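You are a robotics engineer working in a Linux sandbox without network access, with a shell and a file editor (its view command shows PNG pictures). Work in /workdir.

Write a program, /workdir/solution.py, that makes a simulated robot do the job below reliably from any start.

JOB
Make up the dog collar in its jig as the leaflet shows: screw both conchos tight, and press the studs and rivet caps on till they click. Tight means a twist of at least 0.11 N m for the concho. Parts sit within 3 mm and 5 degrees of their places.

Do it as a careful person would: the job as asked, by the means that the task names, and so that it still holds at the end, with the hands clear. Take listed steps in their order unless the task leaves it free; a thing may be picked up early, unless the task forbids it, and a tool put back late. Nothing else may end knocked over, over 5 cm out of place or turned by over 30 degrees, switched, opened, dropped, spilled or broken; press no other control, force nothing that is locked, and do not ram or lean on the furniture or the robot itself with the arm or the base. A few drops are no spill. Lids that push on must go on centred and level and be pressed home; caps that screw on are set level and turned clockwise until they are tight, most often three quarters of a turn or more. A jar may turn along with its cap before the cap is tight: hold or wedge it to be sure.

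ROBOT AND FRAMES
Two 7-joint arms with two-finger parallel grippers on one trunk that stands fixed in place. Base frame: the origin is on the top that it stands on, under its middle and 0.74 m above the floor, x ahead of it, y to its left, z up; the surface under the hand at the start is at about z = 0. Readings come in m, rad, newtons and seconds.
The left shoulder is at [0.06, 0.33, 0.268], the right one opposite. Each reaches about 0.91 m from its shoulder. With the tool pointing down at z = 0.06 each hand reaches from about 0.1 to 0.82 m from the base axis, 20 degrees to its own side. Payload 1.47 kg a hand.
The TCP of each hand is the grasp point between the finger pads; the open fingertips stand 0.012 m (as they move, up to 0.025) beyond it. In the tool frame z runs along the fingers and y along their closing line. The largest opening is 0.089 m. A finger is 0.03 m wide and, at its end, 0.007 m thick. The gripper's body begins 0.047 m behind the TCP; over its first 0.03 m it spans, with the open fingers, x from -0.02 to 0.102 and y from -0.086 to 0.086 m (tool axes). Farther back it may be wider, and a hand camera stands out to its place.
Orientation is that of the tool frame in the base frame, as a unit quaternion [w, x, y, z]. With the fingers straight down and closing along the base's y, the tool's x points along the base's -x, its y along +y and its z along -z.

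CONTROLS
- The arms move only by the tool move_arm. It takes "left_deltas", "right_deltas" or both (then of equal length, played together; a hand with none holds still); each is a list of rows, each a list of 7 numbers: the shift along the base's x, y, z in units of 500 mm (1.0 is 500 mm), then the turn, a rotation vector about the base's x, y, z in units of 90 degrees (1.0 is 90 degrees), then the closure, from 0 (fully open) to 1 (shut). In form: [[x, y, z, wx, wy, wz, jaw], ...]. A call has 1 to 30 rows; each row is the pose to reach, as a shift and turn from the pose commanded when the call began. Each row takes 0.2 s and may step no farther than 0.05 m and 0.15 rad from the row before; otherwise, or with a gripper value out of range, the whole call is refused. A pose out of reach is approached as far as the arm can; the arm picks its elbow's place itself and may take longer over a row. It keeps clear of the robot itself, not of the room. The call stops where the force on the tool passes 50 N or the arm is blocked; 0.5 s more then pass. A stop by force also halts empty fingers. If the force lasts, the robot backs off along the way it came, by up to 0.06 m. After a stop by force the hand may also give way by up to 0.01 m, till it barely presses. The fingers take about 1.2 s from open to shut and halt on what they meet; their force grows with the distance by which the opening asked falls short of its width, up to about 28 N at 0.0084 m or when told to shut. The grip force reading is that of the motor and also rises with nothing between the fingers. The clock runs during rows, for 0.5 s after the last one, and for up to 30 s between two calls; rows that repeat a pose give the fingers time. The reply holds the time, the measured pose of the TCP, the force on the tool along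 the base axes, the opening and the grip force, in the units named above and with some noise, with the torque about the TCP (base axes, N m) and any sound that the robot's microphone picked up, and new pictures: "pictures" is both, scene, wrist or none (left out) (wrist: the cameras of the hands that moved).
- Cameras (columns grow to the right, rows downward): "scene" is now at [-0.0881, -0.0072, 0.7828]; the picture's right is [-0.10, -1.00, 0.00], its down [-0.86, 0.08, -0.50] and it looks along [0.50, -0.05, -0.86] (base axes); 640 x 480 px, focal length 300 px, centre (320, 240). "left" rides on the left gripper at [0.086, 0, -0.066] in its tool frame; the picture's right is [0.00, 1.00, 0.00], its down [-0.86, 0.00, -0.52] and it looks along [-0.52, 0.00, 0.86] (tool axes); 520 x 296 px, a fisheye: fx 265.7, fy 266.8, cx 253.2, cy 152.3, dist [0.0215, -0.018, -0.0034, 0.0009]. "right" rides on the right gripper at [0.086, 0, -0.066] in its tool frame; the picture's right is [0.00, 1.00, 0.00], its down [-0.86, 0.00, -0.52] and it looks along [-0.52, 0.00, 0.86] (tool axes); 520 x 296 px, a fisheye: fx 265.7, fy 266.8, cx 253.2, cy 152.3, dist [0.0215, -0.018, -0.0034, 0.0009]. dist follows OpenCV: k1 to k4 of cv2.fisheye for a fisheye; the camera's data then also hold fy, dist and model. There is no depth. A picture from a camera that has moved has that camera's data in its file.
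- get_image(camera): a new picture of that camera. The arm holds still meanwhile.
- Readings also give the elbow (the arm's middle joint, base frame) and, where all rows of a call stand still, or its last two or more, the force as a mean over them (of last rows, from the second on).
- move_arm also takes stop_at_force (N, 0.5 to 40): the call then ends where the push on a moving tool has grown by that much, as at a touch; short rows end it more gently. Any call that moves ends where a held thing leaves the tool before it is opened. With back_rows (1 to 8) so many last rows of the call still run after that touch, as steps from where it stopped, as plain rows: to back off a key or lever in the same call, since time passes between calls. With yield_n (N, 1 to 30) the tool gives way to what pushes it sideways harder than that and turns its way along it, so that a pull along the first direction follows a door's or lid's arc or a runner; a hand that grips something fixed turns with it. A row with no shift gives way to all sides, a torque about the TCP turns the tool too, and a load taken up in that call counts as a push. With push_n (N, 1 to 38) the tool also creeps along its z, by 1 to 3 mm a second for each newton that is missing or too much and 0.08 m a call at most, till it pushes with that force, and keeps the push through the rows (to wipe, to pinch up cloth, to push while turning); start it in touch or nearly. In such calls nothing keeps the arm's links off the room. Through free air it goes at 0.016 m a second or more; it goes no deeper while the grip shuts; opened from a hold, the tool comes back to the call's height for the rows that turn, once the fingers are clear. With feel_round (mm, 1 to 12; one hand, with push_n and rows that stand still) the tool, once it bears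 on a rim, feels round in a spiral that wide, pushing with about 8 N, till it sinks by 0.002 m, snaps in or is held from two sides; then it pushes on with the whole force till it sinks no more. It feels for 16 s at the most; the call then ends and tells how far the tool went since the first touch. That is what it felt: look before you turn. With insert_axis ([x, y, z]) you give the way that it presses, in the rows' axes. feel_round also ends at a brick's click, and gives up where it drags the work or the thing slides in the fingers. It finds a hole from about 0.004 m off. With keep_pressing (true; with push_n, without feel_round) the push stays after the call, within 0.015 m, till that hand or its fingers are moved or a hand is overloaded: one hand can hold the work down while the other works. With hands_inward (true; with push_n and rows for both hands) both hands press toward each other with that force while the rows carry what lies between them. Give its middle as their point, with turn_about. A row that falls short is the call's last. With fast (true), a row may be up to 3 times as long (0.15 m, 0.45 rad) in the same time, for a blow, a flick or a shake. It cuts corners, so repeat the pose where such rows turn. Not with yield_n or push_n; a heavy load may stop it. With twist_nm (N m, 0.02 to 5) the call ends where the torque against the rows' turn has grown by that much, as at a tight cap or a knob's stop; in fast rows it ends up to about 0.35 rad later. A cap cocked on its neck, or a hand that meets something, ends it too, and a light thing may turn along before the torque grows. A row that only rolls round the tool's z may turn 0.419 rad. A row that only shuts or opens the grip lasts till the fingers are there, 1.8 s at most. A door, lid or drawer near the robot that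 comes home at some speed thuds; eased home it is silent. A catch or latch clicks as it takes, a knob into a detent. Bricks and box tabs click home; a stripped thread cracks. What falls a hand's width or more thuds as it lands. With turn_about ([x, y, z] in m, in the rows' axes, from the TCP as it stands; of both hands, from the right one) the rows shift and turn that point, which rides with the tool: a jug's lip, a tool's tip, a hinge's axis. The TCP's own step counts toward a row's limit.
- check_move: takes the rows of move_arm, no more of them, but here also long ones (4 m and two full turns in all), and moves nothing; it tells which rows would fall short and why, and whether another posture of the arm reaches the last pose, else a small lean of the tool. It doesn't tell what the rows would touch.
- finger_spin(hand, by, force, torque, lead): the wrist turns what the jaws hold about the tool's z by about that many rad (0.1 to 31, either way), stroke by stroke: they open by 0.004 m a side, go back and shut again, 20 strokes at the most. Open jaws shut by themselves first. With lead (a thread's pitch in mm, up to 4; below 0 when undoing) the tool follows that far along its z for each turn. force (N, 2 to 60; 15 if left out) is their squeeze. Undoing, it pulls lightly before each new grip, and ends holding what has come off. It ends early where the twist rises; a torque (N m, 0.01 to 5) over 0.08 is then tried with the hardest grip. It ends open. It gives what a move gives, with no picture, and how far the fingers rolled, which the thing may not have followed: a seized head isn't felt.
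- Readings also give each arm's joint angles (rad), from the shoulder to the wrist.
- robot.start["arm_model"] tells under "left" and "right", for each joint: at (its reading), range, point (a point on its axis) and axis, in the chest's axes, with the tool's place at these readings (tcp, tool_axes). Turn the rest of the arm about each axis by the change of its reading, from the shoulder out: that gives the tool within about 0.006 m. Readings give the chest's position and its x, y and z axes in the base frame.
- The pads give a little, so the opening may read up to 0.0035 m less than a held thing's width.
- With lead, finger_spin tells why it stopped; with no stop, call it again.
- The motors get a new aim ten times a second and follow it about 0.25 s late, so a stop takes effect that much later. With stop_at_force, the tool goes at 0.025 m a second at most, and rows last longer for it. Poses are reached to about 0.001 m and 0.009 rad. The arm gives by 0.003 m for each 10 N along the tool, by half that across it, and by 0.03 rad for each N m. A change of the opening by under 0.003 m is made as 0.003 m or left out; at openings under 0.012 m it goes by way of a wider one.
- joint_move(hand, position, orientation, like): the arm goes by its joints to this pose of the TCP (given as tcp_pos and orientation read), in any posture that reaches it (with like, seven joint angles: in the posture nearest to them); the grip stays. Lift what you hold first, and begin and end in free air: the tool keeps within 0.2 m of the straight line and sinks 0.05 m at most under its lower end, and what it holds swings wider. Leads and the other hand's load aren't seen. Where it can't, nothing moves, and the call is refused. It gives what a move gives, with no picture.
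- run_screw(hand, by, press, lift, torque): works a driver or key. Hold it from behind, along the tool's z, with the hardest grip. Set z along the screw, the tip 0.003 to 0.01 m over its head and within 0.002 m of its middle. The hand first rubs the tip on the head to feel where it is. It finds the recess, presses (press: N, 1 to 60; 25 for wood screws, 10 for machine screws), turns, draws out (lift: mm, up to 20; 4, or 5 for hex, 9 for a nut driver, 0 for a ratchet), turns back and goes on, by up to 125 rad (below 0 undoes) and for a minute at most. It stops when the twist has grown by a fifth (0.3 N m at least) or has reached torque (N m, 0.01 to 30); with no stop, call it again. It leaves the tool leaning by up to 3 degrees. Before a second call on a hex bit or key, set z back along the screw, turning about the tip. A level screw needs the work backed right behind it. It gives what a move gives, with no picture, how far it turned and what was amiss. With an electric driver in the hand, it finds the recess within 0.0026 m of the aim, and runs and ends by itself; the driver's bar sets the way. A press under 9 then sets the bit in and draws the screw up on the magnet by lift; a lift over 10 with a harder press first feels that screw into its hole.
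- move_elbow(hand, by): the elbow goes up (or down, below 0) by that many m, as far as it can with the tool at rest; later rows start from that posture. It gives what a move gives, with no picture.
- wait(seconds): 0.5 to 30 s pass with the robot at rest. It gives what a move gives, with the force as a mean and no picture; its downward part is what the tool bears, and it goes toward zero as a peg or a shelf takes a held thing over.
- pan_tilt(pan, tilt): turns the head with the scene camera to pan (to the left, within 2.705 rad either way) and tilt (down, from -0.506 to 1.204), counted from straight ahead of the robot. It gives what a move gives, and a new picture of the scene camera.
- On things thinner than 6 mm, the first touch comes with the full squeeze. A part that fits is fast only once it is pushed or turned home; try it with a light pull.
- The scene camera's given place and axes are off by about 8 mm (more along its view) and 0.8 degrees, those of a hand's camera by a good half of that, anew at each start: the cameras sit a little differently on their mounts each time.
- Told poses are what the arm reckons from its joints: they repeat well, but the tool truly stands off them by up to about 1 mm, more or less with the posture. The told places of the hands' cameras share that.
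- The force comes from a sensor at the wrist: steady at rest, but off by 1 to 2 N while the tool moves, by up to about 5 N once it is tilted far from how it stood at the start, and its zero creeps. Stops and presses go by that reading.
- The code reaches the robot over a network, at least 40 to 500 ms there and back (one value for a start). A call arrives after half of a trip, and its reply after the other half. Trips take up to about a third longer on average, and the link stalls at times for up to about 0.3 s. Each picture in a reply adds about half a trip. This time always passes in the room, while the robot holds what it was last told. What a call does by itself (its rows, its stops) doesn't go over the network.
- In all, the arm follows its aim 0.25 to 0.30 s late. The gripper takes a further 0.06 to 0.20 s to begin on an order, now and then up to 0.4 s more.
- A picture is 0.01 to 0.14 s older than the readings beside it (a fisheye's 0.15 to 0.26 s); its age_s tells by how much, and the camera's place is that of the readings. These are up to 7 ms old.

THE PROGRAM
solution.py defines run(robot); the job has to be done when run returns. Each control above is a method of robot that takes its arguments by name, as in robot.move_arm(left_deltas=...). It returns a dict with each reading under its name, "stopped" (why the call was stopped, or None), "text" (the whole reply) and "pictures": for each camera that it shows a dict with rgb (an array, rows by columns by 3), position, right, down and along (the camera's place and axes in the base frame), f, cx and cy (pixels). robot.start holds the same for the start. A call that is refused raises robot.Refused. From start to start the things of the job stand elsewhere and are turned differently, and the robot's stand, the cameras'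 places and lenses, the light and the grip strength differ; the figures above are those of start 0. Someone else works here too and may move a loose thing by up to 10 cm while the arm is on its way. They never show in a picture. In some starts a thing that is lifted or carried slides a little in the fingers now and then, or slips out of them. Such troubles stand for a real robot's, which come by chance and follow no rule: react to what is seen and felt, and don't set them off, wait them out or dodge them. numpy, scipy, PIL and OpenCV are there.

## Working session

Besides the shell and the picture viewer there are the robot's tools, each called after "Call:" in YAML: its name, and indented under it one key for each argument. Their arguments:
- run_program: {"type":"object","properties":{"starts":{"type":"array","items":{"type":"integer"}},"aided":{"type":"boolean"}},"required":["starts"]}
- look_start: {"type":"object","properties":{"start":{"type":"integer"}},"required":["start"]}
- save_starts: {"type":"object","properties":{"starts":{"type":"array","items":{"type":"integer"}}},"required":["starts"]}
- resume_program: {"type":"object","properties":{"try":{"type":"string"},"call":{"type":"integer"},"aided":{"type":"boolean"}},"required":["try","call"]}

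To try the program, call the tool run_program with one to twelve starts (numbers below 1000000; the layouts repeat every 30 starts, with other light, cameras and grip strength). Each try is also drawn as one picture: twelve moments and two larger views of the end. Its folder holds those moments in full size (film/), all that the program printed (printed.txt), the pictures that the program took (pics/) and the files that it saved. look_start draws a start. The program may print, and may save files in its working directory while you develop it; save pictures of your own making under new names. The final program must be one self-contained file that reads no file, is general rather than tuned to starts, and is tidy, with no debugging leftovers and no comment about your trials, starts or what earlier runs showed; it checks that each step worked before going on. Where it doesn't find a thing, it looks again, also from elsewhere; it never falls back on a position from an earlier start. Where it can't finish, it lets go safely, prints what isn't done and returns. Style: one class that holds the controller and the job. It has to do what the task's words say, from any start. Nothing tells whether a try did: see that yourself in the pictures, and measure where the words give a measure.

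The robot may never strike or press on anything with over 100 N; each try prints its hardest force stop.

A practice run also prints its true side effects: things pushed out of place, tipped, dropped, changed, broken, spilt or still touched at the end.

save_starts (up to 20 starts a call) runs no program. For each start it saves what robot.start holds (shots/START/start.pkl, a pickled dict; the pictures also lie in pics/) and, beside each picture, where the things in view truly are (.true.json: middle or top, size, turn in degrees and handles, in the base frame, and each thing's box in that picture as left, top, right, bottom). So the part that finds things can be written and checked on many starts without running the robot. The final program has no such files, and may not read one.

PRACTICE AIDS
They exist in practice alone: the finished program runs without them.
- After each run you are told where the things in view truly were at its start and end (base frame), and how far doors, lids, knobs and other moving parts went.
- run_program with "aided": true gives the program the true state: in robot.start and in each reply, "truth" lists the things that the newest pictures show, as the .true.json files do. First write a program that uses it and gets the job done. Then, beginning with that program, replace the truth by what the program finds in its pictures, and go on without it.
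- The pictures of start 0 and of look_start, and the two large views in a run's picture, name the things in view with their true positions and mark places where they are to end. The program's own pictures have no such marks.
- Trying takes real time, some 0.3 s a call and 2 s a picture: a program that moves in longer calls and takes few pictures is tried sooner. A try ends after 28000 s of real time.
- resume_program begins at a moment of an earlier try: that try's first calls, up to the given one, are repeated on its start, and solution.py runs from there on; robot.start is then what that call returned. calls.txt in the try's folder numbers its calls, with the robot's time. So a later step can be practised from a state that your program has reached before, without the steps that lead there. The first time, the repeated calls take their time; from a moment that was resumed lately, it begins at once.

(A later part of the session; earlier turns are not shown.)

View /workdir/runs/041_start271/film.png

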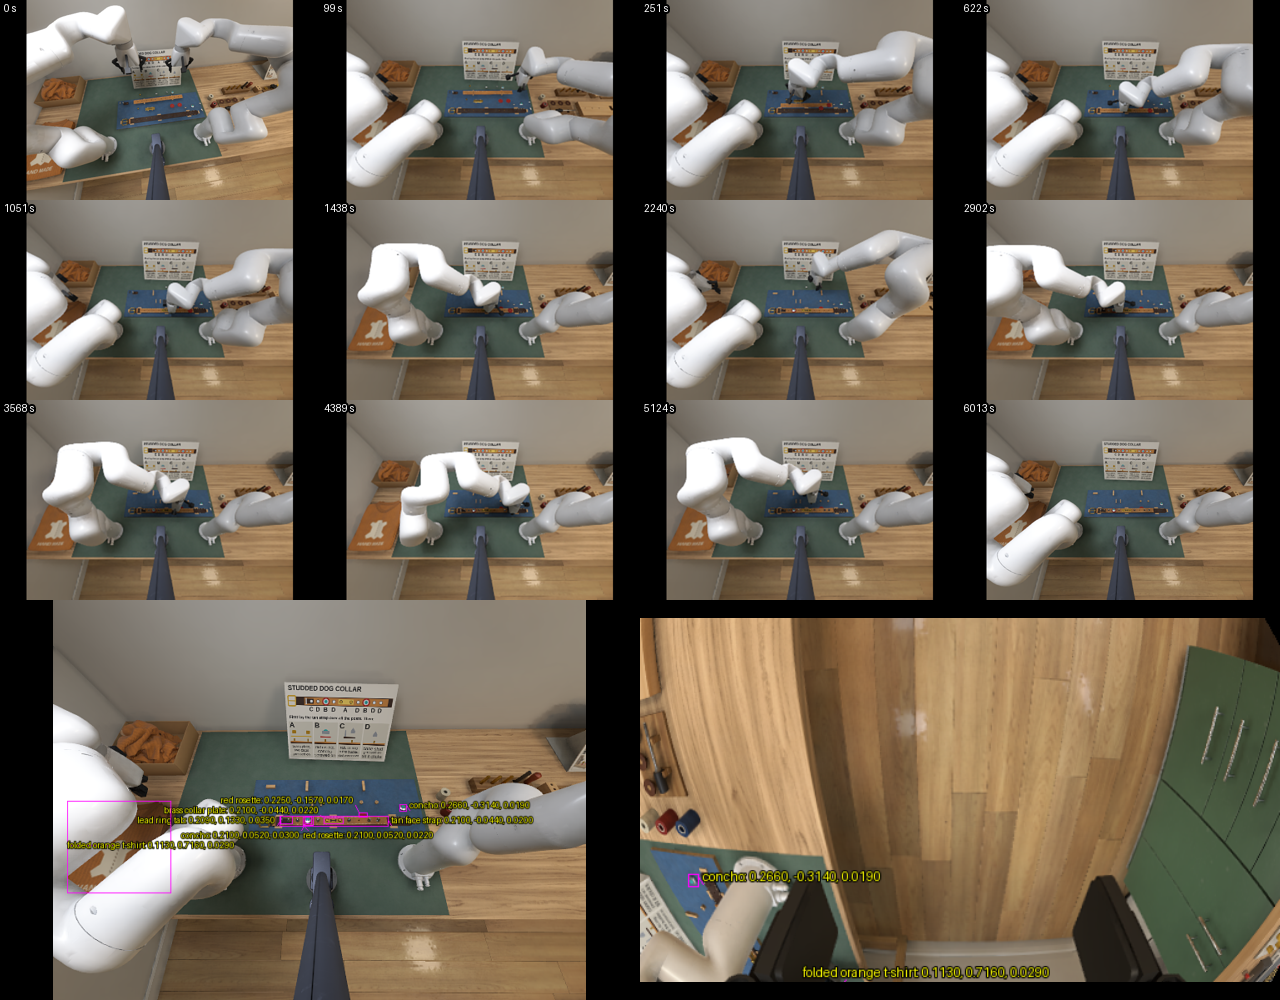

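```bash
cd /workdir && grep -n "^def \|^class \|    def " solution.py | sed -n 28,200p
```

```text
268:def leaflet_card():
273:def make_flat(name, post):
310:def contour(kind, centres, axes, eye, count):
342:def make_view(picture):
351:def hand_view(picture, tcp, opening, mount):
357:def aim_view(view, mount):
371:def blank(view, points):
378:def closeup(view, point, reach):
387:def project(view, points):
398:def sample(image, pixels):
406:def smooth(image, blur):
410:def likeness(view, tint):
422:def glints(view):
430:def edges(view, tone, blur):
450:def match(view, segments, weights, tone, blur):
461:def cover(view, outline, poses, tint, depth):
468:def in_sight(view, points, prisms):
476:def scan(score, candidates):
480:def climb(score, start, spread, rounds=12, count=120):
494:def as_seen(model, pose, view):
503:def fit_drawings(models, views, guess, spread):
508:    def tally(poses, blur):
511:    def score(poses, blur):
520:def fit_fallen(flat, views, guess, prisms):
535:def fit_mount(model, views, board):
547:        def score(changes):
558:    def tally(errors, blur):
574:def part_match(kind, views, poses, blur, count=16):
586:def fit_part(kind, views, guess, reach, floors, trials=5):
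596:    def score(poses, blur, count=16):
620:def merit(part):
624:def skin(part, trim, share):
632:def filling(part, views):
642:def peaks(strength, least, spacing):
646:def find_rough(score, xs, ys, yaws, z=0.0, pitch=0.0):
653:class CollarMaker:
656:    def __init__(self, robot):
678:    def pose(self):
682:    def joints(self, hand):
685:    def width(self):
688:    def force(self):
691:    def wrist_side(self):
695:    def give(self):
701:    def shoulder(self, hand):
704:    def kinematics(self, hand, postures):
718:    def solve(self, hand, positions, axes, seeds):
737:    def postures(self, hand, positions, axes):
767:    def forearm_gap(self, hand, postures, prisms):
778:    def choose(self, positions, axes, costs):
802:    def fixed_obstacles(self):
815:    def obstacles(self, *left_out, bench=True):
823:    def on_board(self, place):
829:    def command(self, control, **arguments):
838:    def move(self, position=None, axes=None, opening=None, speed=120.0, hold=0, **options):
858:    def steer(self, position, axes=None, **options):
862:    def lower(self, position, **options):
867:    def rise(self, height):
872:    def take_over(self, hand):
876:    def travel(self, hand, position, axes, like):
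902:    def route(self, stations, refused):
910:        def gap(postures):
917:        def toll(leg):
938:    def stations(self, posture):
955:    def swing(self, postures):
969:    def pass_through(self, stations):
975:    def park(self):
981:    def photograph(self, position=None, opening=None):
988:    def shoot(self, hand, position, heading):
994:    def look_at(self, point, count, views=(), height=68):
1013:    def overview(self):
1040:    def sweep(self, hand, across):
1051:    def survey(self):
1080:    def find_spools(self, views):
1098:    def showing(views, point, prisms, reach):
1104:    def take_stock(self, views, middle, reach, least=0.17):
1142:    def try_part(self, kind, views, point, least):
1159:    def examine(self, part):
1177:    def register(self, views):
1193:    def find_flat(self, flat):
1195:        def look(point, count, **options):
1218:    def close_on(self, position, axes, width, opening, touch=False):
1232:    def let_go(self):
1245:    def feel_onto(self, position, axes, above, entered):
1267:    def plan_flat(self, flat):
1301:    def take_flat(self, flat):
1304:        def tool_pose():
1322:    def rest_flat(self):
1345:    def seat_flat(self, flat):
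1349:        def tool_pose():
1380:    def is_seated(self, flat):
1387:    def lay(self, flat):
1406:    def post_poses(self, post, centre, width):
1415:    def plan_part(self, part, post):
1462:    def take_part(self, hand, posture, grip):
1477:    def nudge(self, part):
1501:    def set_down(self):
1525:    def put_on(self, post):
1543:            def poses(changes):
1562:    def gauge(self, expected):
1572:    def press(self, post):
1577:        def tip():
1596:    def screw(self, post):
1615:    def return_to(self, post):
1624:    def failures(self, part):
1628:    def next_part(self, kind):
1644:    def fetch(self, part, post):
1657:    def make_room(self, post):
1665:    def fasten(self, post):
1687:    def attempt(self, step, *things):
1696:    def recover(self):
1708:    def persist(self, step, *things, goes=10):
1719:    def work(self):
1730:    def run(self):
1739:def run(robot):
```

```bash
cd /workdir && sed -n 1175,1405p solution.py
```

```text
        return part

    def register(self, views):
        """Find the board anew in views taken near the collar."""
        if self.strap.done:
            models = [joined((wood(), 0), (drawing('bright', self.strap.look.rim, 1.7), self.strap.seat))]
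        else:
            models = [wood(), drawing('red', rectangle(COLLAR[0], -25, 19, 250, 16.5, 10), 4)]
        for spread in (1, 5):
            board, quality = fit_drawings(models, views, self.board, np.array([1.5, 1.5, 0.6, 0.005, 0, 0]) * spread)
            if quality > 0.5:
                self.board = board * [1, 1, 0, 1, 0, 0]
                for flat in self.flats:
                    if flat.done:
                        flat.pose = self.on_board(flat.seat)
                return
        raise RuntimeError('the jig is not where it was')

    def find_flat(self, flat):
        """Search for a flat part around where it was last, and look at it from three sides."""
        def look(point, count, **options):
            views = self.look_at(point, count, **options)
            for view in views * (flat.name == 'tab'):
                blank(view, placed(rectangle(*BARE_END)[:, 0], self.board))
            return views

        pose, others = flat.pose, np.array([other.pose for other in self.flats if other is not flat])
        steps, turns = np.arange(-130, 131, 4), np.unique(np.arange(-16, 16) * 4 * flat.sway[3])
        for _ in range(2):
            views = look(pose[:3], 2, height=150)
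            pose, _ = find_rough(
                lambda poses: sum(cover(view, flat.look.rim[::3], poses, flat.name, 6) for view in views)
                * (apart(poses[:, None], others).min(1) > 12),
                pose[0] + steps, pose[1] + steps, pose[3] + turns, z=20)
            views += look(pose[:3], 3)
            pose, quality = fit_fallen(flat, views, pose, self.obstacles(flat))
            if quality > 0.7:
                flat.pose = pose
                return views
        raise RuntimeError(f'the {flat.name} is not to be seen')

    # Holding

    def close_on(self, position, axes, width, opening, touch=False):
        """Come down round a thing, if need be till the fingertips touch its support, and shut the fingers on it."""
        self.clicked = False
        self.move(position + HOVER, axes, opening, hold=6)
        self.lower(position + 13 * UP, hold=2)
        self.steer(position - 1.2 * touch * UP, axes, speed=15, hold=1, stop_at_force=7)
        if self.pose()[0][2] > position[2] + 2.5:
            raise RuntimeError('the fingers met something on their way down')
        for squeeze in [width - 6] * touch + [0]:
            self.move(opening=squeeze)
            if not -4 < self.width() - width < 3:
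                self.move(opening=opening, hold=2)
                raise RuntimeError('the fingers did not close on the part as planned')

    def let_go(self):
        """Open the fingers a little; what they held is taken to lie below them."""
        grip, self.grip = self.grip, None
        position, axes = self.pose()
        centre = position + axes @ grip.centre
        floor = grounds(centre, self.fixed_obstacles())[-1]
        if hasattr(grip.thing, 'kind'):
            grip.thing.centre, grip.thing.axis = at_height(centre, floor + 8), axes @ grip.axis
        else:
            turned = Rotation.from_matrix(axes @ grip.frame).as_euler('ZXY')
            grip.thing.pose = np.r_[centre[:2], min(centre[2] - 2.5, floor + 10), turned[0], 0, 0]
        self.move(opening=grip.width + grip.margin, hold=3)

    def feel_onto(self, position, axes, above, entered):
        """Lower what is held over its post, trying round about until the TCP gets below a height.

        A part that has clicked, or that pulls when it is lifted, is on its post as well.
        """
        idle = self.force()[2]
        for x, y in SEARCH:
            target = position + axes @ [x, y, 0]
            if not self.steer(at_height(target, above), axes, speed=25, stop_at_force=6):
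                raise RuntimeError('something is in the way over the post')
            self.steer(target, axes, speed=5, stop_at_force=4.5)
            landed = self.aim[0]
            if self.pose()[0][2] < entered or self.clicked:
                return True
            self.move(at_height(landed, max(above, landed[2] + 2)), hold=2)
            if self.force()[2] < idle - 1.3:
                self.move(landed, speed=10, stop_at_force=6)
                return True
        return False

    # Flat parts

    def plan_flat(self, flat):
        """The best grip on a flat part: one that takes it to its seat, or else one that frees it from a lean."""
        way, hold, aside, margin, tilt, turn = lattice(
            np.arange(len(flat.grips)), np.arange(len(HOLDS)), [0, -1.5, 1.5], [9, 5], [1, 0], flat.turns).T
        heading, span, along = flat.grips[way.astype(int)].T
        offset, sink, lean = HOLDS[hold.astype(int)].T
        axes = frame(flat.pose * np.c_[np.ones((len(tilt), 4)), tilt, tilt]) @ tool_axes(heading, lean)
        frames = axes.swapaxes(1, 2) @ frame(flat.pose)
        skew = np.abs(frames[:, 1, 2])
        width = span * np.sqrt(1 - skew ** 2) + flat.thickness * skew
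        pads = np.c_[offset, aside, fingertip(width) - sink - skew * span / 2 + (15 - np.abs(offset)) * np.abs(lean)]
        centres = pads - (frames @ np.c_[0 * along, along, 0 * along - flat.thickness][..., None])[..., 0]
        positions = flat.pose[:3] - (axes @ centres[..., None])[..., 0]
        seats = self.on_board(flat.seat) + np.outer(turn, np.eye(6)[3])
        seat_axes = frame(seats) @ frames.swapaxes(1, 2)
        targets = seats[:, :3] - (seat_axes @ centres[..., None])[..., 0] + np.outer(np.maximum(sink, 0) + 1, UP)
        prisms = self.obstacles(flat)
        gap = np.minimum(hand_gap(positions, axes, width + margin, prisms), hand_gap(positions, axes, width, prisms))
        seat_gap = np.where(skew < 0.07, hand_gap(targets, seat_axes, width + 7, prisms), 0)
        swivel = np.abs(np.angle(np.exp(1j * (seats[:, 3] - flat.pose[3]))))
        cost = (2 * (2.5 - sink) + 0.4 * (9 - margin) + 2 * np.maximum(4 - gap, 0) + 2 * np.maximum(4 - seat_gap, 0)
                + swivel + 0.04 * np.abs(along - flat.grips[0, 2]) + 0.4 * np.abs(offset) + np.abs(aside) + 10 * skew
                + 0.2 * (1 - tilt) + 10 * (seat_gap < 1) + 20 * np.maximum(1 - gap, 0) + 0.2 * np.abs(lean) * span)
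        likely = np.argsort(np.where(gap > 0.2, cost, np.inf))[:min(400, np.sum(gap > 0.2))]
        hand, best, posture = self.choose(positions[likely], axes[likely], {
            hand: cost[likely] + np.minimum(2 * self.postures(hand, targets[likely], seat_axes[likely])[1], 30)
            for hand in HANDS})
        best = likely[best]
        grip = SimpleNamespace(thing=flat, width=width[best], margin=margin[best], sink=sink[best], turn=turn[best],
                               heading=heading[best], lean=lean[best], centre=centres[best], frame=frames[best],
                               direct=seat_gap[best] >= 1)
        grip.load = grip.centre + (flat.look.rim[:, 0] - flat.thickness * UP) @ grip.frame.T
        return hand, posture, grip

    def take_flat(self, flat):
        hand, posture, grip = self.plan_flat(flat)

        def tool_pose():
            axes = frame(flat.pose) @ grip.frame.T
            return flat.pose[:3] - axes @ grip.centre, axes

        position, axes = tool_pose()
        self.travel(hand, position + HOVER, axes, posture)
        view = self.photograph(opening=FULL_OPENING)
        pose, quality = fit_drawings([flat.look], [view], flat.pose, flat.sway * [1.5, 1.5, 0, 1, 0, 0])
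        if quality < (0.45 if self.setbacks else 0.55):
            raise RuntimeError(f'the {flat.name} has been moved')
        flat.pose = pose
        position, axes = tool_pose()
        self.close_on(position, axes, grip.width, grip.width + grip.margin, touch=bool(grip.lean))
        grip.centre = (flat.pose[:3] - self.pose()[0]) @ axes * [1, 0, 1]
        self.grip = grip
        self.move(position + 8 * UP, speed=30)
        self.move(position + max(48 - flat.pose[2], 20) * UP)

    def rest_flat(self):
        """Put the held flat part down to lie level: the strap on its rests, any other on a free spot."""
        grip, flat, prisms = self.grip, self.grip.thing, self.obstacles()
        if flat is self.strap:
            places = lattice([flat.rack[0]], [0, -20, 20], [flat.rack[2] - flat.thickness], flat.turns)
        else:
            places = lattice(np.arange(20, 81, 10), np.arange(-200, 201, 20), [BOARD_TOP], np.arange(4) * np.pi / 2)
        poses = np.c_[placed(places[:, :3], self.board), places[:, 3] + self.board[3], np.zeros((len(places), 2))]
        axes = tool_axes(poses[:, 3] + grip.heading, grip.lean)
        positions = poses[:, :3] - axes @ grip.centre * [1, 1, 0] + finger_corner(grip.width, grip.lean) * UP
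        higher = prisms[prisms[:, 6] > poses[0, 2] + 1]
        room = np.minimum(clearance(placed(flat.look.rim[:, 0], poses), 0, higher),
                          hand_gap(positions, axes, grip.width + 12, higher))
        swivel = Rotation.from_matrix(axes @ self.aim[1].T).magnitude()
        cost = np.where(room > 0, 0.3 * np.maximum(20 - room, 0) + swivel + 0.01 * np.abs(places[:, 1]), np.inf)
        hand, best, posture = self.choose(positions, axes, {self.hand: cost})
        self.travel(hand, positions[best] + 36 * UP, axes[best], posture)
        self.move(positions[best] + 16 * UP, speed=50, stop_at_force=5)
        self.move(positions[best] + 0.5 * UP, speed=10, stop_at_force=4)
        grip.margin = 8
        self.let_go()
        self.move(positions[best] + 50 * UP)

    def seat_flat(self, flat):
        """Carry the held flat part over its posts and let it down."""
        grip, hand = self.grip, self.hand

        def tool_pose():
            seat = self.on_board(flat.seat) + grip.turn * np.eye(6)[3]
            axes = frame(seat) @ grip.frame.T
            return seat[:3] - axes @ grip.centre, axes

        # Fingers that hold the tab by its ends hide those ends, but also centre it.
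        spread = {'strap': [1.2, 1.2, 0.4, 0.008, 0.015, 0], 'plate': [1.2, 1.2, 0, 0.02, 0, 0],
                  'rosette': [1.2, 1.2, 0, 0, 0, 0], 'tab': [1.2, 1.2 * (grip.width < 30), 0, 0.02, 0, 0]}[flat.name]
        rise = max(tip for _, _, tip in POSTS) - (flat.seat[2] - flat.thickness)
        position, axes = tool_pose()
        hover = position + (rise + 16) * UP + frame(self.board) @ [45 * (flat is self.strap), 0, 0]
        self.travel(hand, hover, axes, self.choose(hover[None], axes[None], {hand: 0})[2])
        for attempt in range(3):
            view = self.photograph(hover)
            guess = np.r_[view.tcp + view.tool @ grip.centre,
                          Rotation.from_matrix(view.tool @ grip.frame).as_euler('ZXY')]
            pose, quality = fit_drawings([flat.look], [view], guess, spread + attempt * np.eye(6)[2])
            if quality > 0.5:
                grip.centre, grip.frame = (pose[:3] - view.tcp) @ view.tool, view.tool.T @ frame(pose)
            blank(view, placed(flat.look.rim[:, 0], pose))
            self.register([view])
            position, axes = tool_pose()
            axes = axes @ view.tool.T @ self.aim[1]
            self.move(at_height(position, hover[2]), axes)
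            release = position + (max(grip.sink, 0) + 1) * UP
            if self.feel_onto(release, axes, position[2] + rise + 2, release[2] + 1.5):
                self.let_go()
                self.rise(position[2] + 50)
                return
        raise RuntimeError(f'the {flat.name} does not go over the posts')

    def is_seated(self, flat):
        seat = self.on_board(flat.seat)
        ends = placed(flat.look.rim[:, 0], flat.pose)
        turn = np.abs(np.angle(np.exp(1j * (flat.pose[3] - seat[3] - np.array(flat.turns))))).min()
        return (apart(flat.pose, seat) < 2.5 and flat.pose[2] < seat[2] + 2 and ends[:, 2].max() < seat[2] + 4
                and (flat.name == 'rosette' or turn < (0.012 if flat is self.strap else 0.08)))

    def lay(self, flat):
        """One go at laying a flat part; tells whether it is seated."""
        if self.setbacks:
            self.register(self.find_flat(flat))
        if not self.is_seated(flat):
            self.take_flat(flat)
            if not self.grip.direct:
                raise RuntimeError(f'the {flat.name} needs another grip')
            self.seat_flat(flat)
            views = self.look_at(flat.pose[:3], 2)
            flat.pose, quality = fit_drawings([flat.look], views, flat.pose, flat.sway * [2.5, 2.5, 2.5, 2, 1, 0.6])
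            self.register(views)
            if quality < 0.6 or not self.is_seated(flat):
                raise RuntimeError(f'the {flat.name} is not seated')
        flat.done = True
        return True

    # Turned parts
```

```bash
cd /workdir && sed -n 1405,1740p solution.py
```

```text
    def post_poses(self, post, centre, width):
        """Poses of the TCP that hold an upright part, with this middle in the tool frame, home on a post."""
        headings = self.board[3] + np.arange(24) * np.pi / 12
        axes = tool_axes(headings)
        middle = placed(at_height(post.place, post.seat - PROFILES[post.kind][0][0] + 1), self.board)
        positions = middle - axes @ centre
        gap = hand_gap(positions, axes, width + 8, self.obstacles())
        return positions, axes, np.where(gap > 1.5, np.maximum(4.5 - gap, 0) + 2 * np.abs(np.cos(headings)), np.inf)

    def plan_part(self, part, post):
        """The best grip on a turned part: one that takes it to the post, or else one that sets it upright."""
        tilt, yaw = np.degrees(np.arccos(part.axis[2])), np.arctan2(part.axis[1], part.axis[0])
        upright = tilt < 14
        axis = UP if upright else part.axis
        headings = np.arange(0, 360, 15) if upright or tilt > 172 else [0, 180, 15, -15, 165, 195, 30, -30, 90, -90]
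        leans = [0, -12, 12] if upright else [-20, -15, -10, -5, 0, 5, 10, 20, 30]
        heading, lean, offset, depth, margin = lattice(
            yaw + np.radians(headings), np.radians(leans), [-12, -9, -4, 0, 4, 9, 12], [3, 4.5, 6, 9], [9, 5]).T
        axes = tool_axes(heading, lean)
        closing = axes[:, :, 1]
        skew = np.abs(closing @ axis)
        by_ends = skew > 0.7
        (bottom, _), (_, radius), (shoulder, _) = np.array(PROFILES[part.kind])[:3, :2]
        near, far = extent(part.kind, axis, closing), extent(part.kind, axis, -closing)
        width = np.where(by_ends, near + far, 2 * radius)
        band = np.where(by_ends, 0, (bottom + shoulder) / 2)
        point = part.centre + np.outer(band, axis) + closing * (by_ends * (near - far) / 2)[:, None]
        floor = part.centre[2] - extent(part.kind, axis, -UP)
        depth = np.minimum(depth, (point[:, 2] - floor - 1 - 15 * np.abs(np.sin(lean)) - offset * np.sin(lean))
                           / np.cos(lean))
        pad = np.c_[offset, 0 * offset, fingertip(width) - depth]
        positions = point - (axes @ pad[..., None])[..., 0]
        held = np.where(by_ends[:, None], axis @ axes, unit(axis @ axes * [1, 0, 1]))
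        centres = pad - held * band[:, None]
        line = pad[:, None] + held[:, None] * np.linspace(-0.5, 0.5, 7)[:, None] * (shoulder - bottom)
        inset = np.minimum(15 - np.abs(line[..., 0]), fingertip(width)[:, None] - line[..., 2])
        hold = np.clip(inset / 4, 0, 1).mean(1)
        shift = band * (closing @ axis)
        opening = np.where(by_ends, width, 2 * np.maximum(near - shift, far + shift)) + margin
        prisms = self.obstacles(part)
        gap = np.minimum(hand_gap(positions, axes, opening, prisms), hand_gap(positions, axes, width, prisms))
        cost = (8 * (1 - hold) + 3 * np.maximum(4.5 - gap, 0) + 0.4 * (9 - margin) + 2 * np.abs(lean)
                + np.where(by_ends, 6 + 12 * abs(axis[2]), 14 * skew) + 0.05 * np.abs(offset))
        cost[(gap < 1.2) | (hold < 0.25)] = np.inf
        staged = 8 + landing(part.kind, centres[:, None], held[:, None], width[:, None], LEANS)[1].min(1)
        targets, target_axes, hindrance = self.post_poses(post, [0, 0, fingertip(2 * radius) + bottom + 1], 2 * radius)
        delivery = {hand: np.min(hindrance + 2 * self.postures(hand, targets, target_axes)[1]) for hand in HANDS}
        staged += min(*delivery.values(), 60)
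        direct = {hand: upright & (lean == 0) & (np.abs(offset) < 10) & (delivery[hand] < staged) for hand in HANDS}
        costs = {hand: cost + np.where(direct[hand], delivery[hand], staged) for hand in HANDS}
        hand, best, posture = self.choose(positions, axes, costs)
        grip = SimpleNamespace(thing=part, width=width[best], margin=margin[best], opening=opening[best],
                               centre=centres[best], axis=held[best], load=centres[[best]], direct=direct[hand][best],
                               offset=positions[best] - part.centre, axes=axes[best])
        return hand, posture, grip

    def take_part(self, hand, posture, grip):
        part = grip.thing
        self.travel(hand, part.centre + grip.offset + HOVER, grip.axes, posture)
        view = self.photograph(opening=FULL_OPENING)
        pose = np.r_[part.centre, part.axis]
        pose = climb(lambda poses: part_match(part.kind, [view], poses, 0.5)[0] - 2 * apart(poses, pose) ** 2,
                     pose, [0.7, 0.7, 0, 0, 0, 0], 6, 50)
        if part_match(part.kind, [view], pose[None], 0.5)[1][0] < 0.25:
            raise RuntimeError(f'the {part.kind} has been moved')
        position = pose[:3] + grip.offset
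        self.close_on(position, grip.axes, grip.width, grip.opening)
        grip.centre = grip.centre + (position - self.pose()[0]) @ grip.axes * [1, 0, 1]
        self.grip = grip
        self.move(position + HOVER, speed=80)

    def nudge(self, part):
        """Draw a part that defies the fingers into the open, with a shut fingertip on its top."""
        prisms = self.obstacles(part)
        surface = skin(part, 0, 1)
        top = surface[surface[:, 2] > surface[:, 2].max() - 0.3].mean(0)
        heading, bearing, x, y = lattice(*[np.arange(16) * np.pi / 8] * 2, [-10, 0, 10], [-3, 0, 3]).T
        axes, ways = tool_axes(heading), tilted(np.pi / 2, bearing)
        starts = top + (axes @ np.c_[x, y, 0 * x - fingertip(0)][..., None])[..., 0]
        gap = np.min([hand_gap(starts + length * ways - 0.7 * UP, axes, 0, prisms) for length in (0, 12, 24)], 0)
        higher = prisms[prisms[:, 6] > surface[:, 2].min() + 2]
        room = sum(np.minimum(clearance((at_height(top, 0) + length * ways)[:, None], 0, higher), 25)
                   for length in (5, 15, 25))
        cost = (0.3 * (75 - room) + 4 * np.abs(ways @ part.axis) + 0.2 * np.sum((starts - top) * ways, 1)
                + np.maximum(4 - gap, 0) + 0.02 * apart(top + 30 * ways, self.board))
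        hand, best, posture = self.choose(starts, axes, dict.fromkeys(HANDS, np.where(gap > 1.2, cost, np.inf)))
        self.travel(hand, starts[best] + HOVER, axes[best], posture)
        self.move(opening=0, hold=7)
        self.lower(starts[best] + 7 * UP, hold=1)
        self.steer(starts[best] - 3 * UP, speed=8, stop_at_force=3)
        self.move(self.aim[0] - self.give() @ (2.5 * UP), hold=1)
        self.move(self.aim[0] + 24 * ways[best], speed=10, hold=2, stop_at_force=8)
        self.move(self.aim[0] + HOVER, speed=50)
        part.centre = part.centre + 10 * ways[best]

    def set_down(self):
        """Put the held turned part on a free spot of the board, as nearly upright as it gets."""
        grip, prisms = self.grip, self.obstacles()
        spots = placed(lattice(np.arange(-13, 96, 12), np.arange(-200, 201, 16), [BOARD_TOP]), self.board)
        room = clearance(spots[:, None], 0, prisms[prisms[:, 6] > spots[0, 2] + 2])
        roomy = np.argsort(0.01 * apart(spots, self.aim[0]) - np.minimum(room, 32) + 0.02 * np.abs(spots[:, 1]))[:40]
        heights, badness = landing(grip.thing.kind, grip.centre, grip.axis, grip.width, LEANS)
        spot, lean, heading = lattice(roomy, np.argsort(badness)[:6], np.arange(24) * np.pi / 12).T
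        spot, lean = spot.astype(int), lean.astype(int)
        axes = tool_axes(heading, LEANS[lean])
        positions = (spots[spot] - axes @ grip.centre) * [1, 1, 0] + np.outer(spots[spot, 2] + heights[lean], UP)
        gap = hand_gap(positions, axes, grip.width + 12, prisms[np.abs(prisms[:, 6] - spots[0, 2]) > 1])
        cost = (badness[lean] + 0.25 * np.maximum(32 - room[spot], 0) + 0.5 * np.maximum(10 - gap, 0)
                + 0.003 * apart(positions, self.aim[0]))
        cost[(gap < 4) | (room[spot] < 16)] = np.inf
        hand, best, posture = self.choose(positions, axes, {self.hand: cost})
        self.travel(hand, positions[best] + 35 * UP, axes[best], posture)
        self.lower(positions[best] + 7 * UP, hold=1)
        error = np.clip(self.aim[0] - self.pose()[0], -1, 1)
        self.move(positions[best] + error, speed=10, hold=1, stop_at_force=8)
        grip.margin = 12
        self.let_go()
        self.move(positions[best] + 45 * UP, speed=80)

    def put_on(self, post):
        """Carry the held upright part to its post and slip it on."""
        grip, kind = self.grip, post.kind
        positions, axes, cost = self.post_poses(post, grip.centre, grip.width)
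        hand, best, posture = self.choose(positions, axes, {self.hand: cost})
        axes, half = axes[best], -PROFILES[kind][0][0]
        hover = positions[best] + 26 * UP
        self.travel(hand, hover, axes, posture)
        for _ in range(2):
            view = self.photograph(hover)
            self.register([view])
            tip = placed(post.place, self.board)
            sag = self.gauge(tip + half * UP - axes @ grip.centre)
            if sag > 5:
                post.covered = True
                raise RuntimeError('there is something on the post already')
            grip.centre = grip.centre + sag * UP

            def poses(changes):
                return np.c_[view.tcp + (grip.centre + changes * [1, 0, 0]) @ view.tool.T,
                             -tilted(changes[:, 1], 0) @ view.tool.T]

            change = climb(lambda changes: part_match(kind, [view], poses(changes), 0.5)[0]
                           - 2 * changes[:, 0] ** 2 - 100 * changes[:, 1] ** 2, np.zeros(3), [1, 0.05, 0], 6, 50)
            grip.centre = grip.centre + change * [1, 0, 0]
            touch = tip + half * UP - axes @ grip.centre
            home = touch - (tip[2] - post.seat - 0.5) * UP
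            if self.feel_onto(home, axes, touch[2] + 2, touch[2] - 1.5):
                if self.pose()[0][2] > home[2] + 1.8 and not self.clicked:
                    self.move(at_height(self.aim[0], home[2]), speed=4, stop_at_force=8)
                post.axis = self.pose()[0] + axes @ grip.centre
                post.covered = True
                self.parts = [part for part in self.parts if part is not grip.thing]
                self.let_go()
                return
        raise RuntimeError(f'the {kind} does not go onto its post')

    def gauge(self, expected):
        """How much higher than expected the held part, which may have slid, meets the post's tip beside its bore."""
        aside = expected + 4.7 * self.aim[1][:, 1]
        self.move(aside + 15 * UP)
        if self.steer(aside - 3.5 * UP, speed=8, stop_at_force=3):
            raise RuntimeError('the post is not to be felt')
        height = self.pose()[0][2]
        self.move(at_height(self.aim[0], height + 2.5), hold=1)
        return height - expected[2]

    def press(self, post):
        """Press a stud or cap down with a shut fingertip until it clicks.

        The arm yields sideways under an upright load and would tilt the part, so each step allows for that.
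        """
        def tip():
            position, axes = self.pose()
            return position + fingertip(0) * axes[:, 2]

        top = at_height(post.axis, post.seat - 2 * PROFILES[post.kind][0][0] + fingertip(0))
        self.move(top + 16 * UP)
        top += 3.5 * self.aim[1][:, 1]
        self.move(top + 9 * UP, opening=0, hold=6)
        idle = self.force()
        self.steer(top - 5 * UP, speed=10, stop_at_force=4)
        post.covered = bool(self.pose()[0][2] > top[2] - 3.2)
        touch = tip()
        for push in (5, 9, 13, 17, 21, 25, 29, 33, 37, 39, 0) * post.covered:
            if not (self.clicked and push):
                excess = self.force() - idle - push * UP
                self.move(self.aim[0] + self.give() @ excess + at_height(touch - tip(), 0), speed=15, hold=2)
        self.move(at_height(self.aim[0], top[2] + 30))
        return self.clicked

    def screw(self, post):
        """Turn a concho down until it takes the twist asked for."""
        middle = at_height(post.axis, post.seat + 4.5 + fingertip(25))
        tight = False
        for _ in range(5):
            self.lower(middle + 3 * UP, opening=34, hold=3)
            self.steer(middle, speed=20, hold=1, stop_at_force=7)
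            self.move(opening=0)
            post.covered = abs(self.width() - 25) < 3
            if post.covered:
                self.command('finger_spin', hand=self.hand, by=14, force=20, torque=TIGHT, lead=0.5)
                self.take_over(self.hand)
                tight = 'torque asked for' in self.state['text']
            if tight or not post.covered:
                break
        self.move(opening=max(self.width(), 34), hold=4)
        self.move(self.aim[0] + 40 * UP)
        return tight

    def return_to(self, post):
        """Bring the open fingers back over a part that stands on its post."""
        self.register(self.look_at(placed(post.place, self.board), 2))
        post.axis = placed(post.place, self.board)
        positions, axes, cost = self.post_poses(post, [0, 0, fingertip(25)], 25)
        hand, best, posture = self.choose(positions + 30 * UP, axes, dict.fromkeys(HANDS, cost))
        self.travel(hand, positions[best] + 30 * UP, axes[best], posture)
        self.move(opening=34, hold=4)

    def failures(self, part):
        """How often the taking of a part has failed where this one lies."""
        return sum(apart(part.centre, place) < 10 for place in self.troubles)

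    def next_part(self, kind):
        """The part of a kind that promises the least trouble.

        If none is known, or it keeps failing, the bench is searched anew, and then faint likenesses count too.
        """
        views = []
        for across, least in ((None, None), (30, 0.17), (130, 0.11)):
            if across:
                views += [view for hand in HANDS for view in self.sweep(hand, across)]
                self.take_stock(views, placed([50, 0, 0], self.board), (280, 480), least)
            parts = [part for part in self.parts if part.kind == kind]
            if any(self.failures(part) % 5 < 4 or across == 130 for part in parts):
                return min(parts, key=lambda part: 250 * self.failures(part) + 200 * (part.axis[2] < 0.9)
                           + 3000 * max(0.3 - part.quality, 0) + apart(part.centre, self.aim[0]))
        raise RuntimeError(f'no {kind} is to be seen')

    def fetch(self, part, post):
        """Take up a part; with no grip on it, and every few failures, shift it instead. Tells whether it is held."""
        self.troubles.append(part.centre)
        part = self.examine(part)
        self.troubles[-1] = part.centre
        plan = self.failures(part) % 3 and self.attempt(self.plan_part, part, post)
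        if not plan:
            self.nudge(part)
            return False
        self.take_part(*plan)
        self.troubles.pop()
        return True

    def make_room(self, post):
        """One go at clearing loose parts away from a post; tells whether there is none to clear."""
        strays = [part for part in self.parts
                  if apart(part.centre, placed(post.place, self.board)) < 45 and self.failures(part) < 5]
        if strays and self.fetch(strays[0], post):
            self.set_down()
        return not strays

    def fasten(self, post):
        """One go at a post's stud, cap or concho; tells whether it is fast."""
        if not self.make_room(post):
            return False
        if post.covered:
            self.return_to(post)
        else:
            if not self.fetch(self.next_part(post.kind), post):
                return False
            if not self.grip.direct:
                self.set_down()
                return False
            self.put_on(post)
        post.done = self.screw(post) if post.kind == 'concho' else self.press(post)
        if not post.covered:
            self.take_stock(self.look_at(post.axis, 3, height=110), post.axis, (90, 90))
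        if not post.done:
            raise RuntimeError(f'the {post.name} is not fast')
        return True

    # The job

    def attempt(self, step, *things):
        """One go at a step; tells whether it reported success."""
        try:
            return step(*things)
        except self.faults as setback:
            print(f'Setback: {setback}.')
            self.setbacks += 1
            return False

    def recover(self):
        """Put down whatever is held, on a free spot or else where it is, and lift the hand clear."""
        for _ in range(3):
            if self.grip:
                self.rise(80)
                self.attempt(self.set_down if hasattr(self.grip.thing, 'kind') else self.rest_flat)
        if self.grip:
            self.move(at_height(self.aim[0], 20), speed=25, stop_at_force=5)
            self.let_go()
        if self.hand:
            self.rise(85)

    def persist(self, step, *things, goes=10):
        """Repeat a step until it reports success."""
        self.setbacks = 0
        for _ in range(goes):
            if self.state['time'] > TIME_ALLOWED:
                break
            if self.attempt(step, *things):
                return True
            self.attempt(self.recover)
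        return False

    def work(self):
        """The steps in the leaflet's order, then once more those that failed or had no footing."""
        if not (self.persist(self.survey, goes=3) and self.persist(self.lay, self.strap, goes=20)):
            return
        for post in 2 * sorted(self.posts, key=lambda post: post.letter):
            if not post.done:
                under = [flat for flat in self.flats[1:] if post.letter != 'D' and apart(flat.seat, post.place) < 30]
                self.persist(self.make_room, post)
                if all(flat.done or self.persist(self.lay, flat) for flat in under):
                    self.persist(self.fasten, post, goes=16)

    def run(self):
        self.work()
        if self.hand:
            self.attempt(self.rise, 100)
            self.attempt(self.park)
        missing = [thing.name for thing in self.flats + self.posts if not thing.done]
        print('Not done: ' + ', '.join(missing) + '.' if missing else 'The collar is made up.')


def run(robot):
    CollarMaker(robot).run()
```

```bash
cd /workdir && ls runs/041_start271/pics | grep png | head -90 | tr '\n' ' '; echo; cat runs/041_start271/pics/$(ls runs/041_start271/pics | grep json | sed -n 20p); echo; sed -n 40,330p runs/041_start271/calls.txt | awk '{printf "%s:%s:%s ", $1, $2, substr($4,1,1)}'; cat dev/mont.py
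```

```text
000_left.png 000_right.png 000_scene.png 008_scene.png 011_left.png 013_left.png 016_left.png 019_left.png 021_left.png 024_left.png 027_left.png 029_left.png 032_left.png 035_left.png 041_right.png 043_right.png 046_right.png 049_right.png 051_right.png 054_right.png 057_right.png 059_right.png 062_right.png 065_right.png 068_right.png 081_right.png 083_right.png 086_right.png 088_right.png 091_right.png 094_right.png 096_right.png 098_right.png 1000_left.png 1002_left.png 1004_left.png 1006_left.png 1008_left.png 1010_left.png 1012_left.png 1014_left.png 1016_left.png 1018_left.png 101_right.png 1021_left.png 1023_left.png 1025_left.png 1027_left.png 1029_left.png 1031_left.png 1033_left.png 1035_left.png 1037_left.png 1039_left.png 103_right.png 1041_left.png 1043_left.png 1045_left.png 1047_left.png 1049_left.png 1051_left.png 1053_left.png 1055_left.png 1057_left.png 1059_left.png 1061_left.png 1064_left.png 1066_left.png 1068_left.png 106_right.png 1070_left.png 1072_left.png 1074_left.png 1076_left.png 1078_left.png 1080_left.png 1082_left.png 1084_left.png 1086_left.png 1088_left.png 1090_left.png 1092_left.png 1098_right.png 1106_right.png 1113_right.png 1116_right.png 1118_right.png 1120_right.png 1122_right.png 1124_right.png 
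{"position": [0.3101, -0.0684, 0.2176], "right": [1.0, 0.0001, 0.0031], "down": [-0.0015, -0.8559, 0.5171], "along": [0.0026, -0.5171, -0.8559], "f": 265.7, "cx": 253.2, "cy": 152.3, "fy": 266.8, "dist": [0.0215, -0.018, -0.0034, 0.0009], "model": "fisheye", "age_s": 0.183}
40:96.7:m 41:99.1:j 42:100.3:m 43:102.0:j 44:103.2:m 45:104.7:j 46:105.8:m 47:110.7:j 48:111.9:m 49:144.3:j 50:145.6:m 51:149.0:m 52:151.8:m 53:153.8:m 54:155.9:m 55:157.0:m 56:158.0:m 57:159.8:j 58:162.0:m 59:163.0:m 60:164.5:j 61:166.5:m 62:170.4:j 63:171.7:m 64:174.9:j 65:176.1:m 66:178.5:j 67:180.5:m 68:183.7:j 69:184.9:m 70:195.8:j 71:197.0:m 72:200.2:j 73:201.3:m 74:204.5:j 75:205.7:m 76:208.0:j 77:209.2:m 78:213.0:j 79:214.3:m 80:225.4:j 81:226.6:m 82:229.8:m 83:232.7:m 84:234.7:m 85:236.6:m 86:238.2:m 87:239.3:m 88:240.6:m 89:243.0:m 90:244.0:m 91:245.5:j 92:247.5:m 93:250.2:j 94:251.3:m 95:254.8:j 96:256.0:m 97:258.2:j 98:259.5:m 99:263.2:j 100:264.4:m 101:276.5:j 102:277.8:m 103:280.9:m 104:283.7:m 105:285.8:m 106:287.7:m 107:289.2:m 108:290.4:m 109:291.6:m 110:292.6:j 111:293.8:m 112:295.4:m 113:296.8:m 114:300.7:m 115:302.5:m 116:304.0:m 117:305.4:j 118:307.4:m 119:308.9:j 120:310.1:m 121:314.0:j 122:315.2:m 123:317.5:m 124:320.3:m 125:322.3:m 126:324.3:m 127:325.5:m 128:326.5:m 129:327.9:j 130:329.1:m 131:330.4:m 132:331.9:m 133:334.3:m 134:336.2:m 135:337.4:m 136:338.8:j 137:340.4:m 138:342.6:j 139:343.8:m 140:346.9:j 141:348.9:m 142:351.1:j 143:352.4:m 144:355.0:j 145:356.2:m 146:358.9:j 147:360.1:m 148:363.4:m 149:366.2:m 150:368.2:m 151:369.8:m 152:371.4:m 153:373.1:j 154:374.4:m 155:375.6:m 156:378.7:m 157:379.9:m 158:381.0:m 159:383.3:m 160:385.1:m 161:386.3:m 162:388.5:m 163:390.7:m 164:392.1:m 165:393.4:m 166:394.8:m 167:396.4:m 168:397.8:m 169:399.2:m 170:400.6:m 171:402.0:m 172:403.4:m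 173:404.9:m 174:407.6:m 175:408.9:m 176:410.2:j 177:412.6:m 178:414.7:j 179:415.9:m 180:418.5:j 181:421.1:m 182:422.1:m 183:424.3:m 184:426.5:m 185:427.9:m 186:429.3:m 187:430.8:m 188:432.2:m 189:433.8:m 190:435.2:m 191:436.6:m 192:438.0:m 193:439.4:m 194:440.8:m 195:443.6:m 196:444.8:m 197:446.1:j 198:448.5:m 199:452.0:j 200:453.1:m 201:455.8:j 202:458.3:m 203:459.3:m 204:461.5:m 205:463.9:m 206:465.4:m 207:466.8:m 208:468.2:m 209:469.6:m 210:471.0:m 211:472.6:m 212:474.0:m 213:475.6:m 214:477.1:m 215:478.5:m 216:481.4:m 217:482.5:m 218:484.2:j 219:486.6:m 220:488.8:j 221:490.0:m 222:491.9:j 223:494.6:m 224:495.5:m 225:497.8:m 226:500.0:m 227:501.4:m 228:502.9:m 229:504.3:m 230:505.6:m 231:507.2:m 232:508.6:m 233:510.3:m 234:511.8:m 235:513.1:m 236:514.5:m 237:517.3:m 238:518.5:m 239:519.8:j 240:522.2:m 241:524.5:j 242:525.7:m 243:528.6:j 244:531.1:m 245:532.2:m 246:534.4:m 247:536.5:m 248:537.9:m 249:539.3:m 250:540.7:m 251:542.1:m 252:543.5:m 253:545.1:m 254:546.5:m 255:547.9:m 256:549.3:m 257:550.7:m 258:553.5:m 259:554.6:m 260:556.0:j 261:558.4:m 262:560.1:j 263:561.3:m 264:563.7:j 265:566.3:m 266:567.2:m 267:569.6:m 268:572.0:m 269:573.4:m 270:575.1:m 271:576.5:m 272:577.9:m 273:579.6:m 274:581.0:m 275:582.4:m 276:583.8:m 277:585.4:m 278:586.8:m 279:589.5:m 280:590.8:m 281:592.2:j 282:594.5:m 283:597.5:j 284:598.7:m 285:601.2:j 286:603.9:m 287:604.9:m 288:607.0:m 289:609.2:m 290:610.6:m 291:612.0:m 292:613.4:m 293:614.8:m 294:616.2:m 295:617.6:m 296:619.2:m 297:620.8:m 298:622.1:m 299:623.5:m 300:626.3:m 301:627.5:m 302:628.7:j 303:631.1:m 304:632.7:j 305:634.0:m 306:636.2:j 307:638.8:m 308:639.8:m 309:642.0:m 310:644.2:m 311:645.6:m 312:647.0:m 313:648.4:m 314:649.8:m 315:651.4:m 316:652.8:m 317:654.3:m 318:655.6:m 319:657.1:m 320:658.5:m 321:661.3:m 322:662.5:m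 323:663.8:j 324:666.2:m 325:669.4:j 326:670.7:m 327:674.0:j 328:676.6:m 329:677.6:m 330:679.8:m import sys,cv2,numpy as np,os
def mont(files,out,cols=2,scale=2,crop=None):
    ims=[]
    for f in files:
        im=cv2.imread(f) if isinstance(f,str) else f.copy()
        if crop: im=im[crop[1]:crop[3],crop[0]:crop[2]]
        im=cv2.resize(im,None,fx=scale,fy=scale,interpolation=cv2.INTER_CUBIC)
        if isinstance(f,str): cv2.putText(im,os.path.basename(f)[:-4],(3,14),0,0.5,(0,255,255),1)
        ims.append(im)
    H=max(i.shape[0] for i in ims);W=max(i.shape[1] for i in ims)
    ims=[cv2.copyMakeBorder(i,0,H-i.shape[0]+2,0,W-i.shape[1]+2,cv2.BORDER_CONSTANT) for i in ims]
    while len(ims)%cols: ims.append(np.zeros_like(ims[0]))
    cv2.imwrite(out,np.vstack([np.hstack(ims[i:i+cols]) for i in range(0,len(ims),cols)]))
if __name__=='__main__':
    out,cols,scale=sys.argv[1],int(sys.argv[2]),float(sys.argv[3])
    a=sys.argv[4:];crop=None
    if ',' in a[0]: crop=[int(v) for v in a[0].split(',')];a=a[1:]
    mont(a,out,cols,scale,crop)
```

```bash
cd /workdir && P=runs/041_start271/pics && F=$(ls $P | grep png | sort -n | awk -F_ '$1>=62 && $1<=135' | sed "s#^#$P/#") && echo $F | wc -w && dev/py dev/mont.py /workdir/dev/out.png 4 0.75 $(for f in $F; do echo /workdir/$f; done | head -24)
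```

```text
20
python3.13: can't open file '/workdir/dev/dev/mont.py': [Errno 2] No such file or directory
```

View /workdir/dev/out.png

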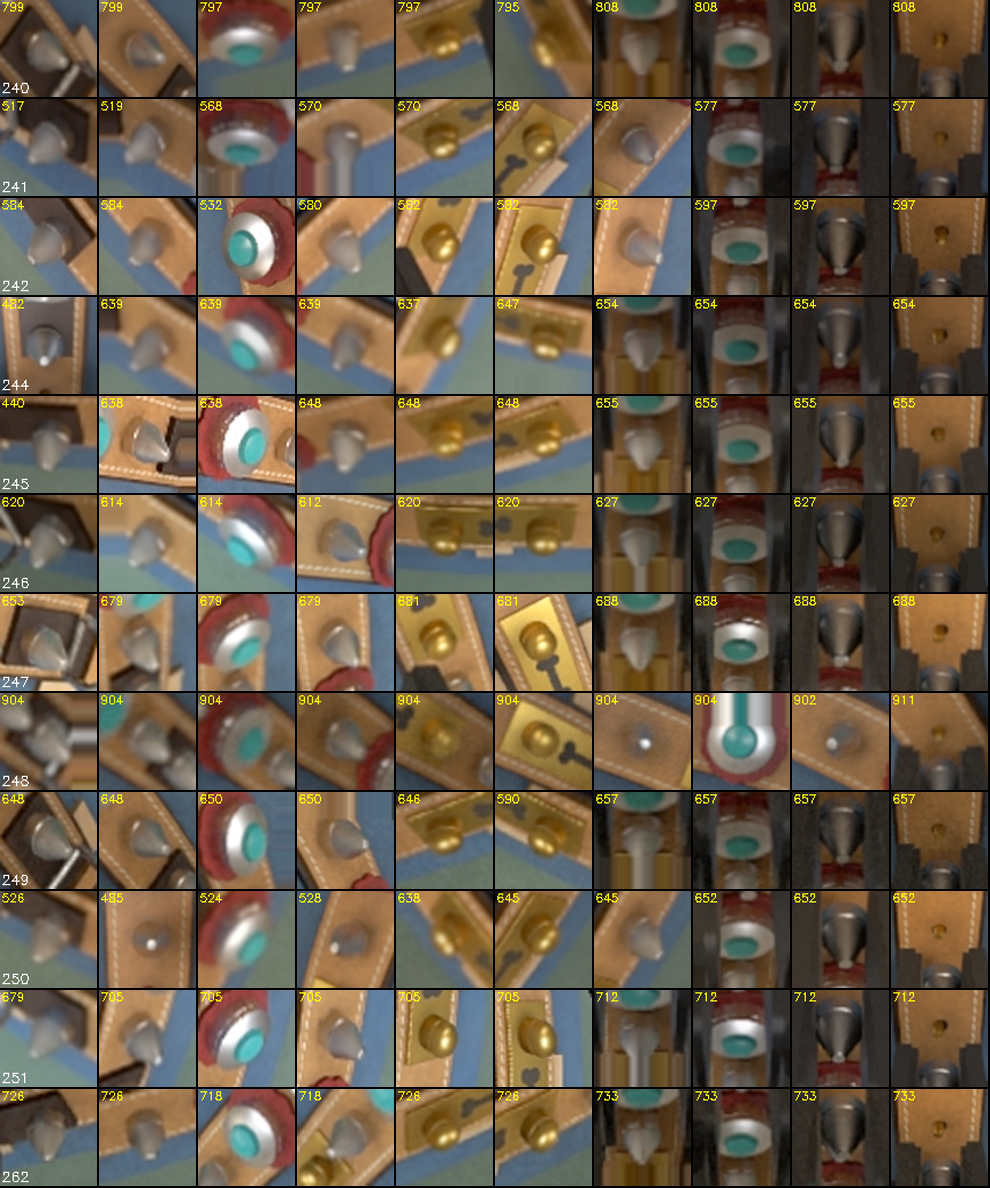

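```bash
cd /workdir && P=/workdir/runs/041_start271/pics && F=$(ls $P | grep png | sort -n | awk -F_ '$1>=57 && $1<=135' | sed "s#^#$P/#") && dev/py mont.py /workdir/dev/m271a.png 4 0.75 $F && echo ok
```

```text
ok
```

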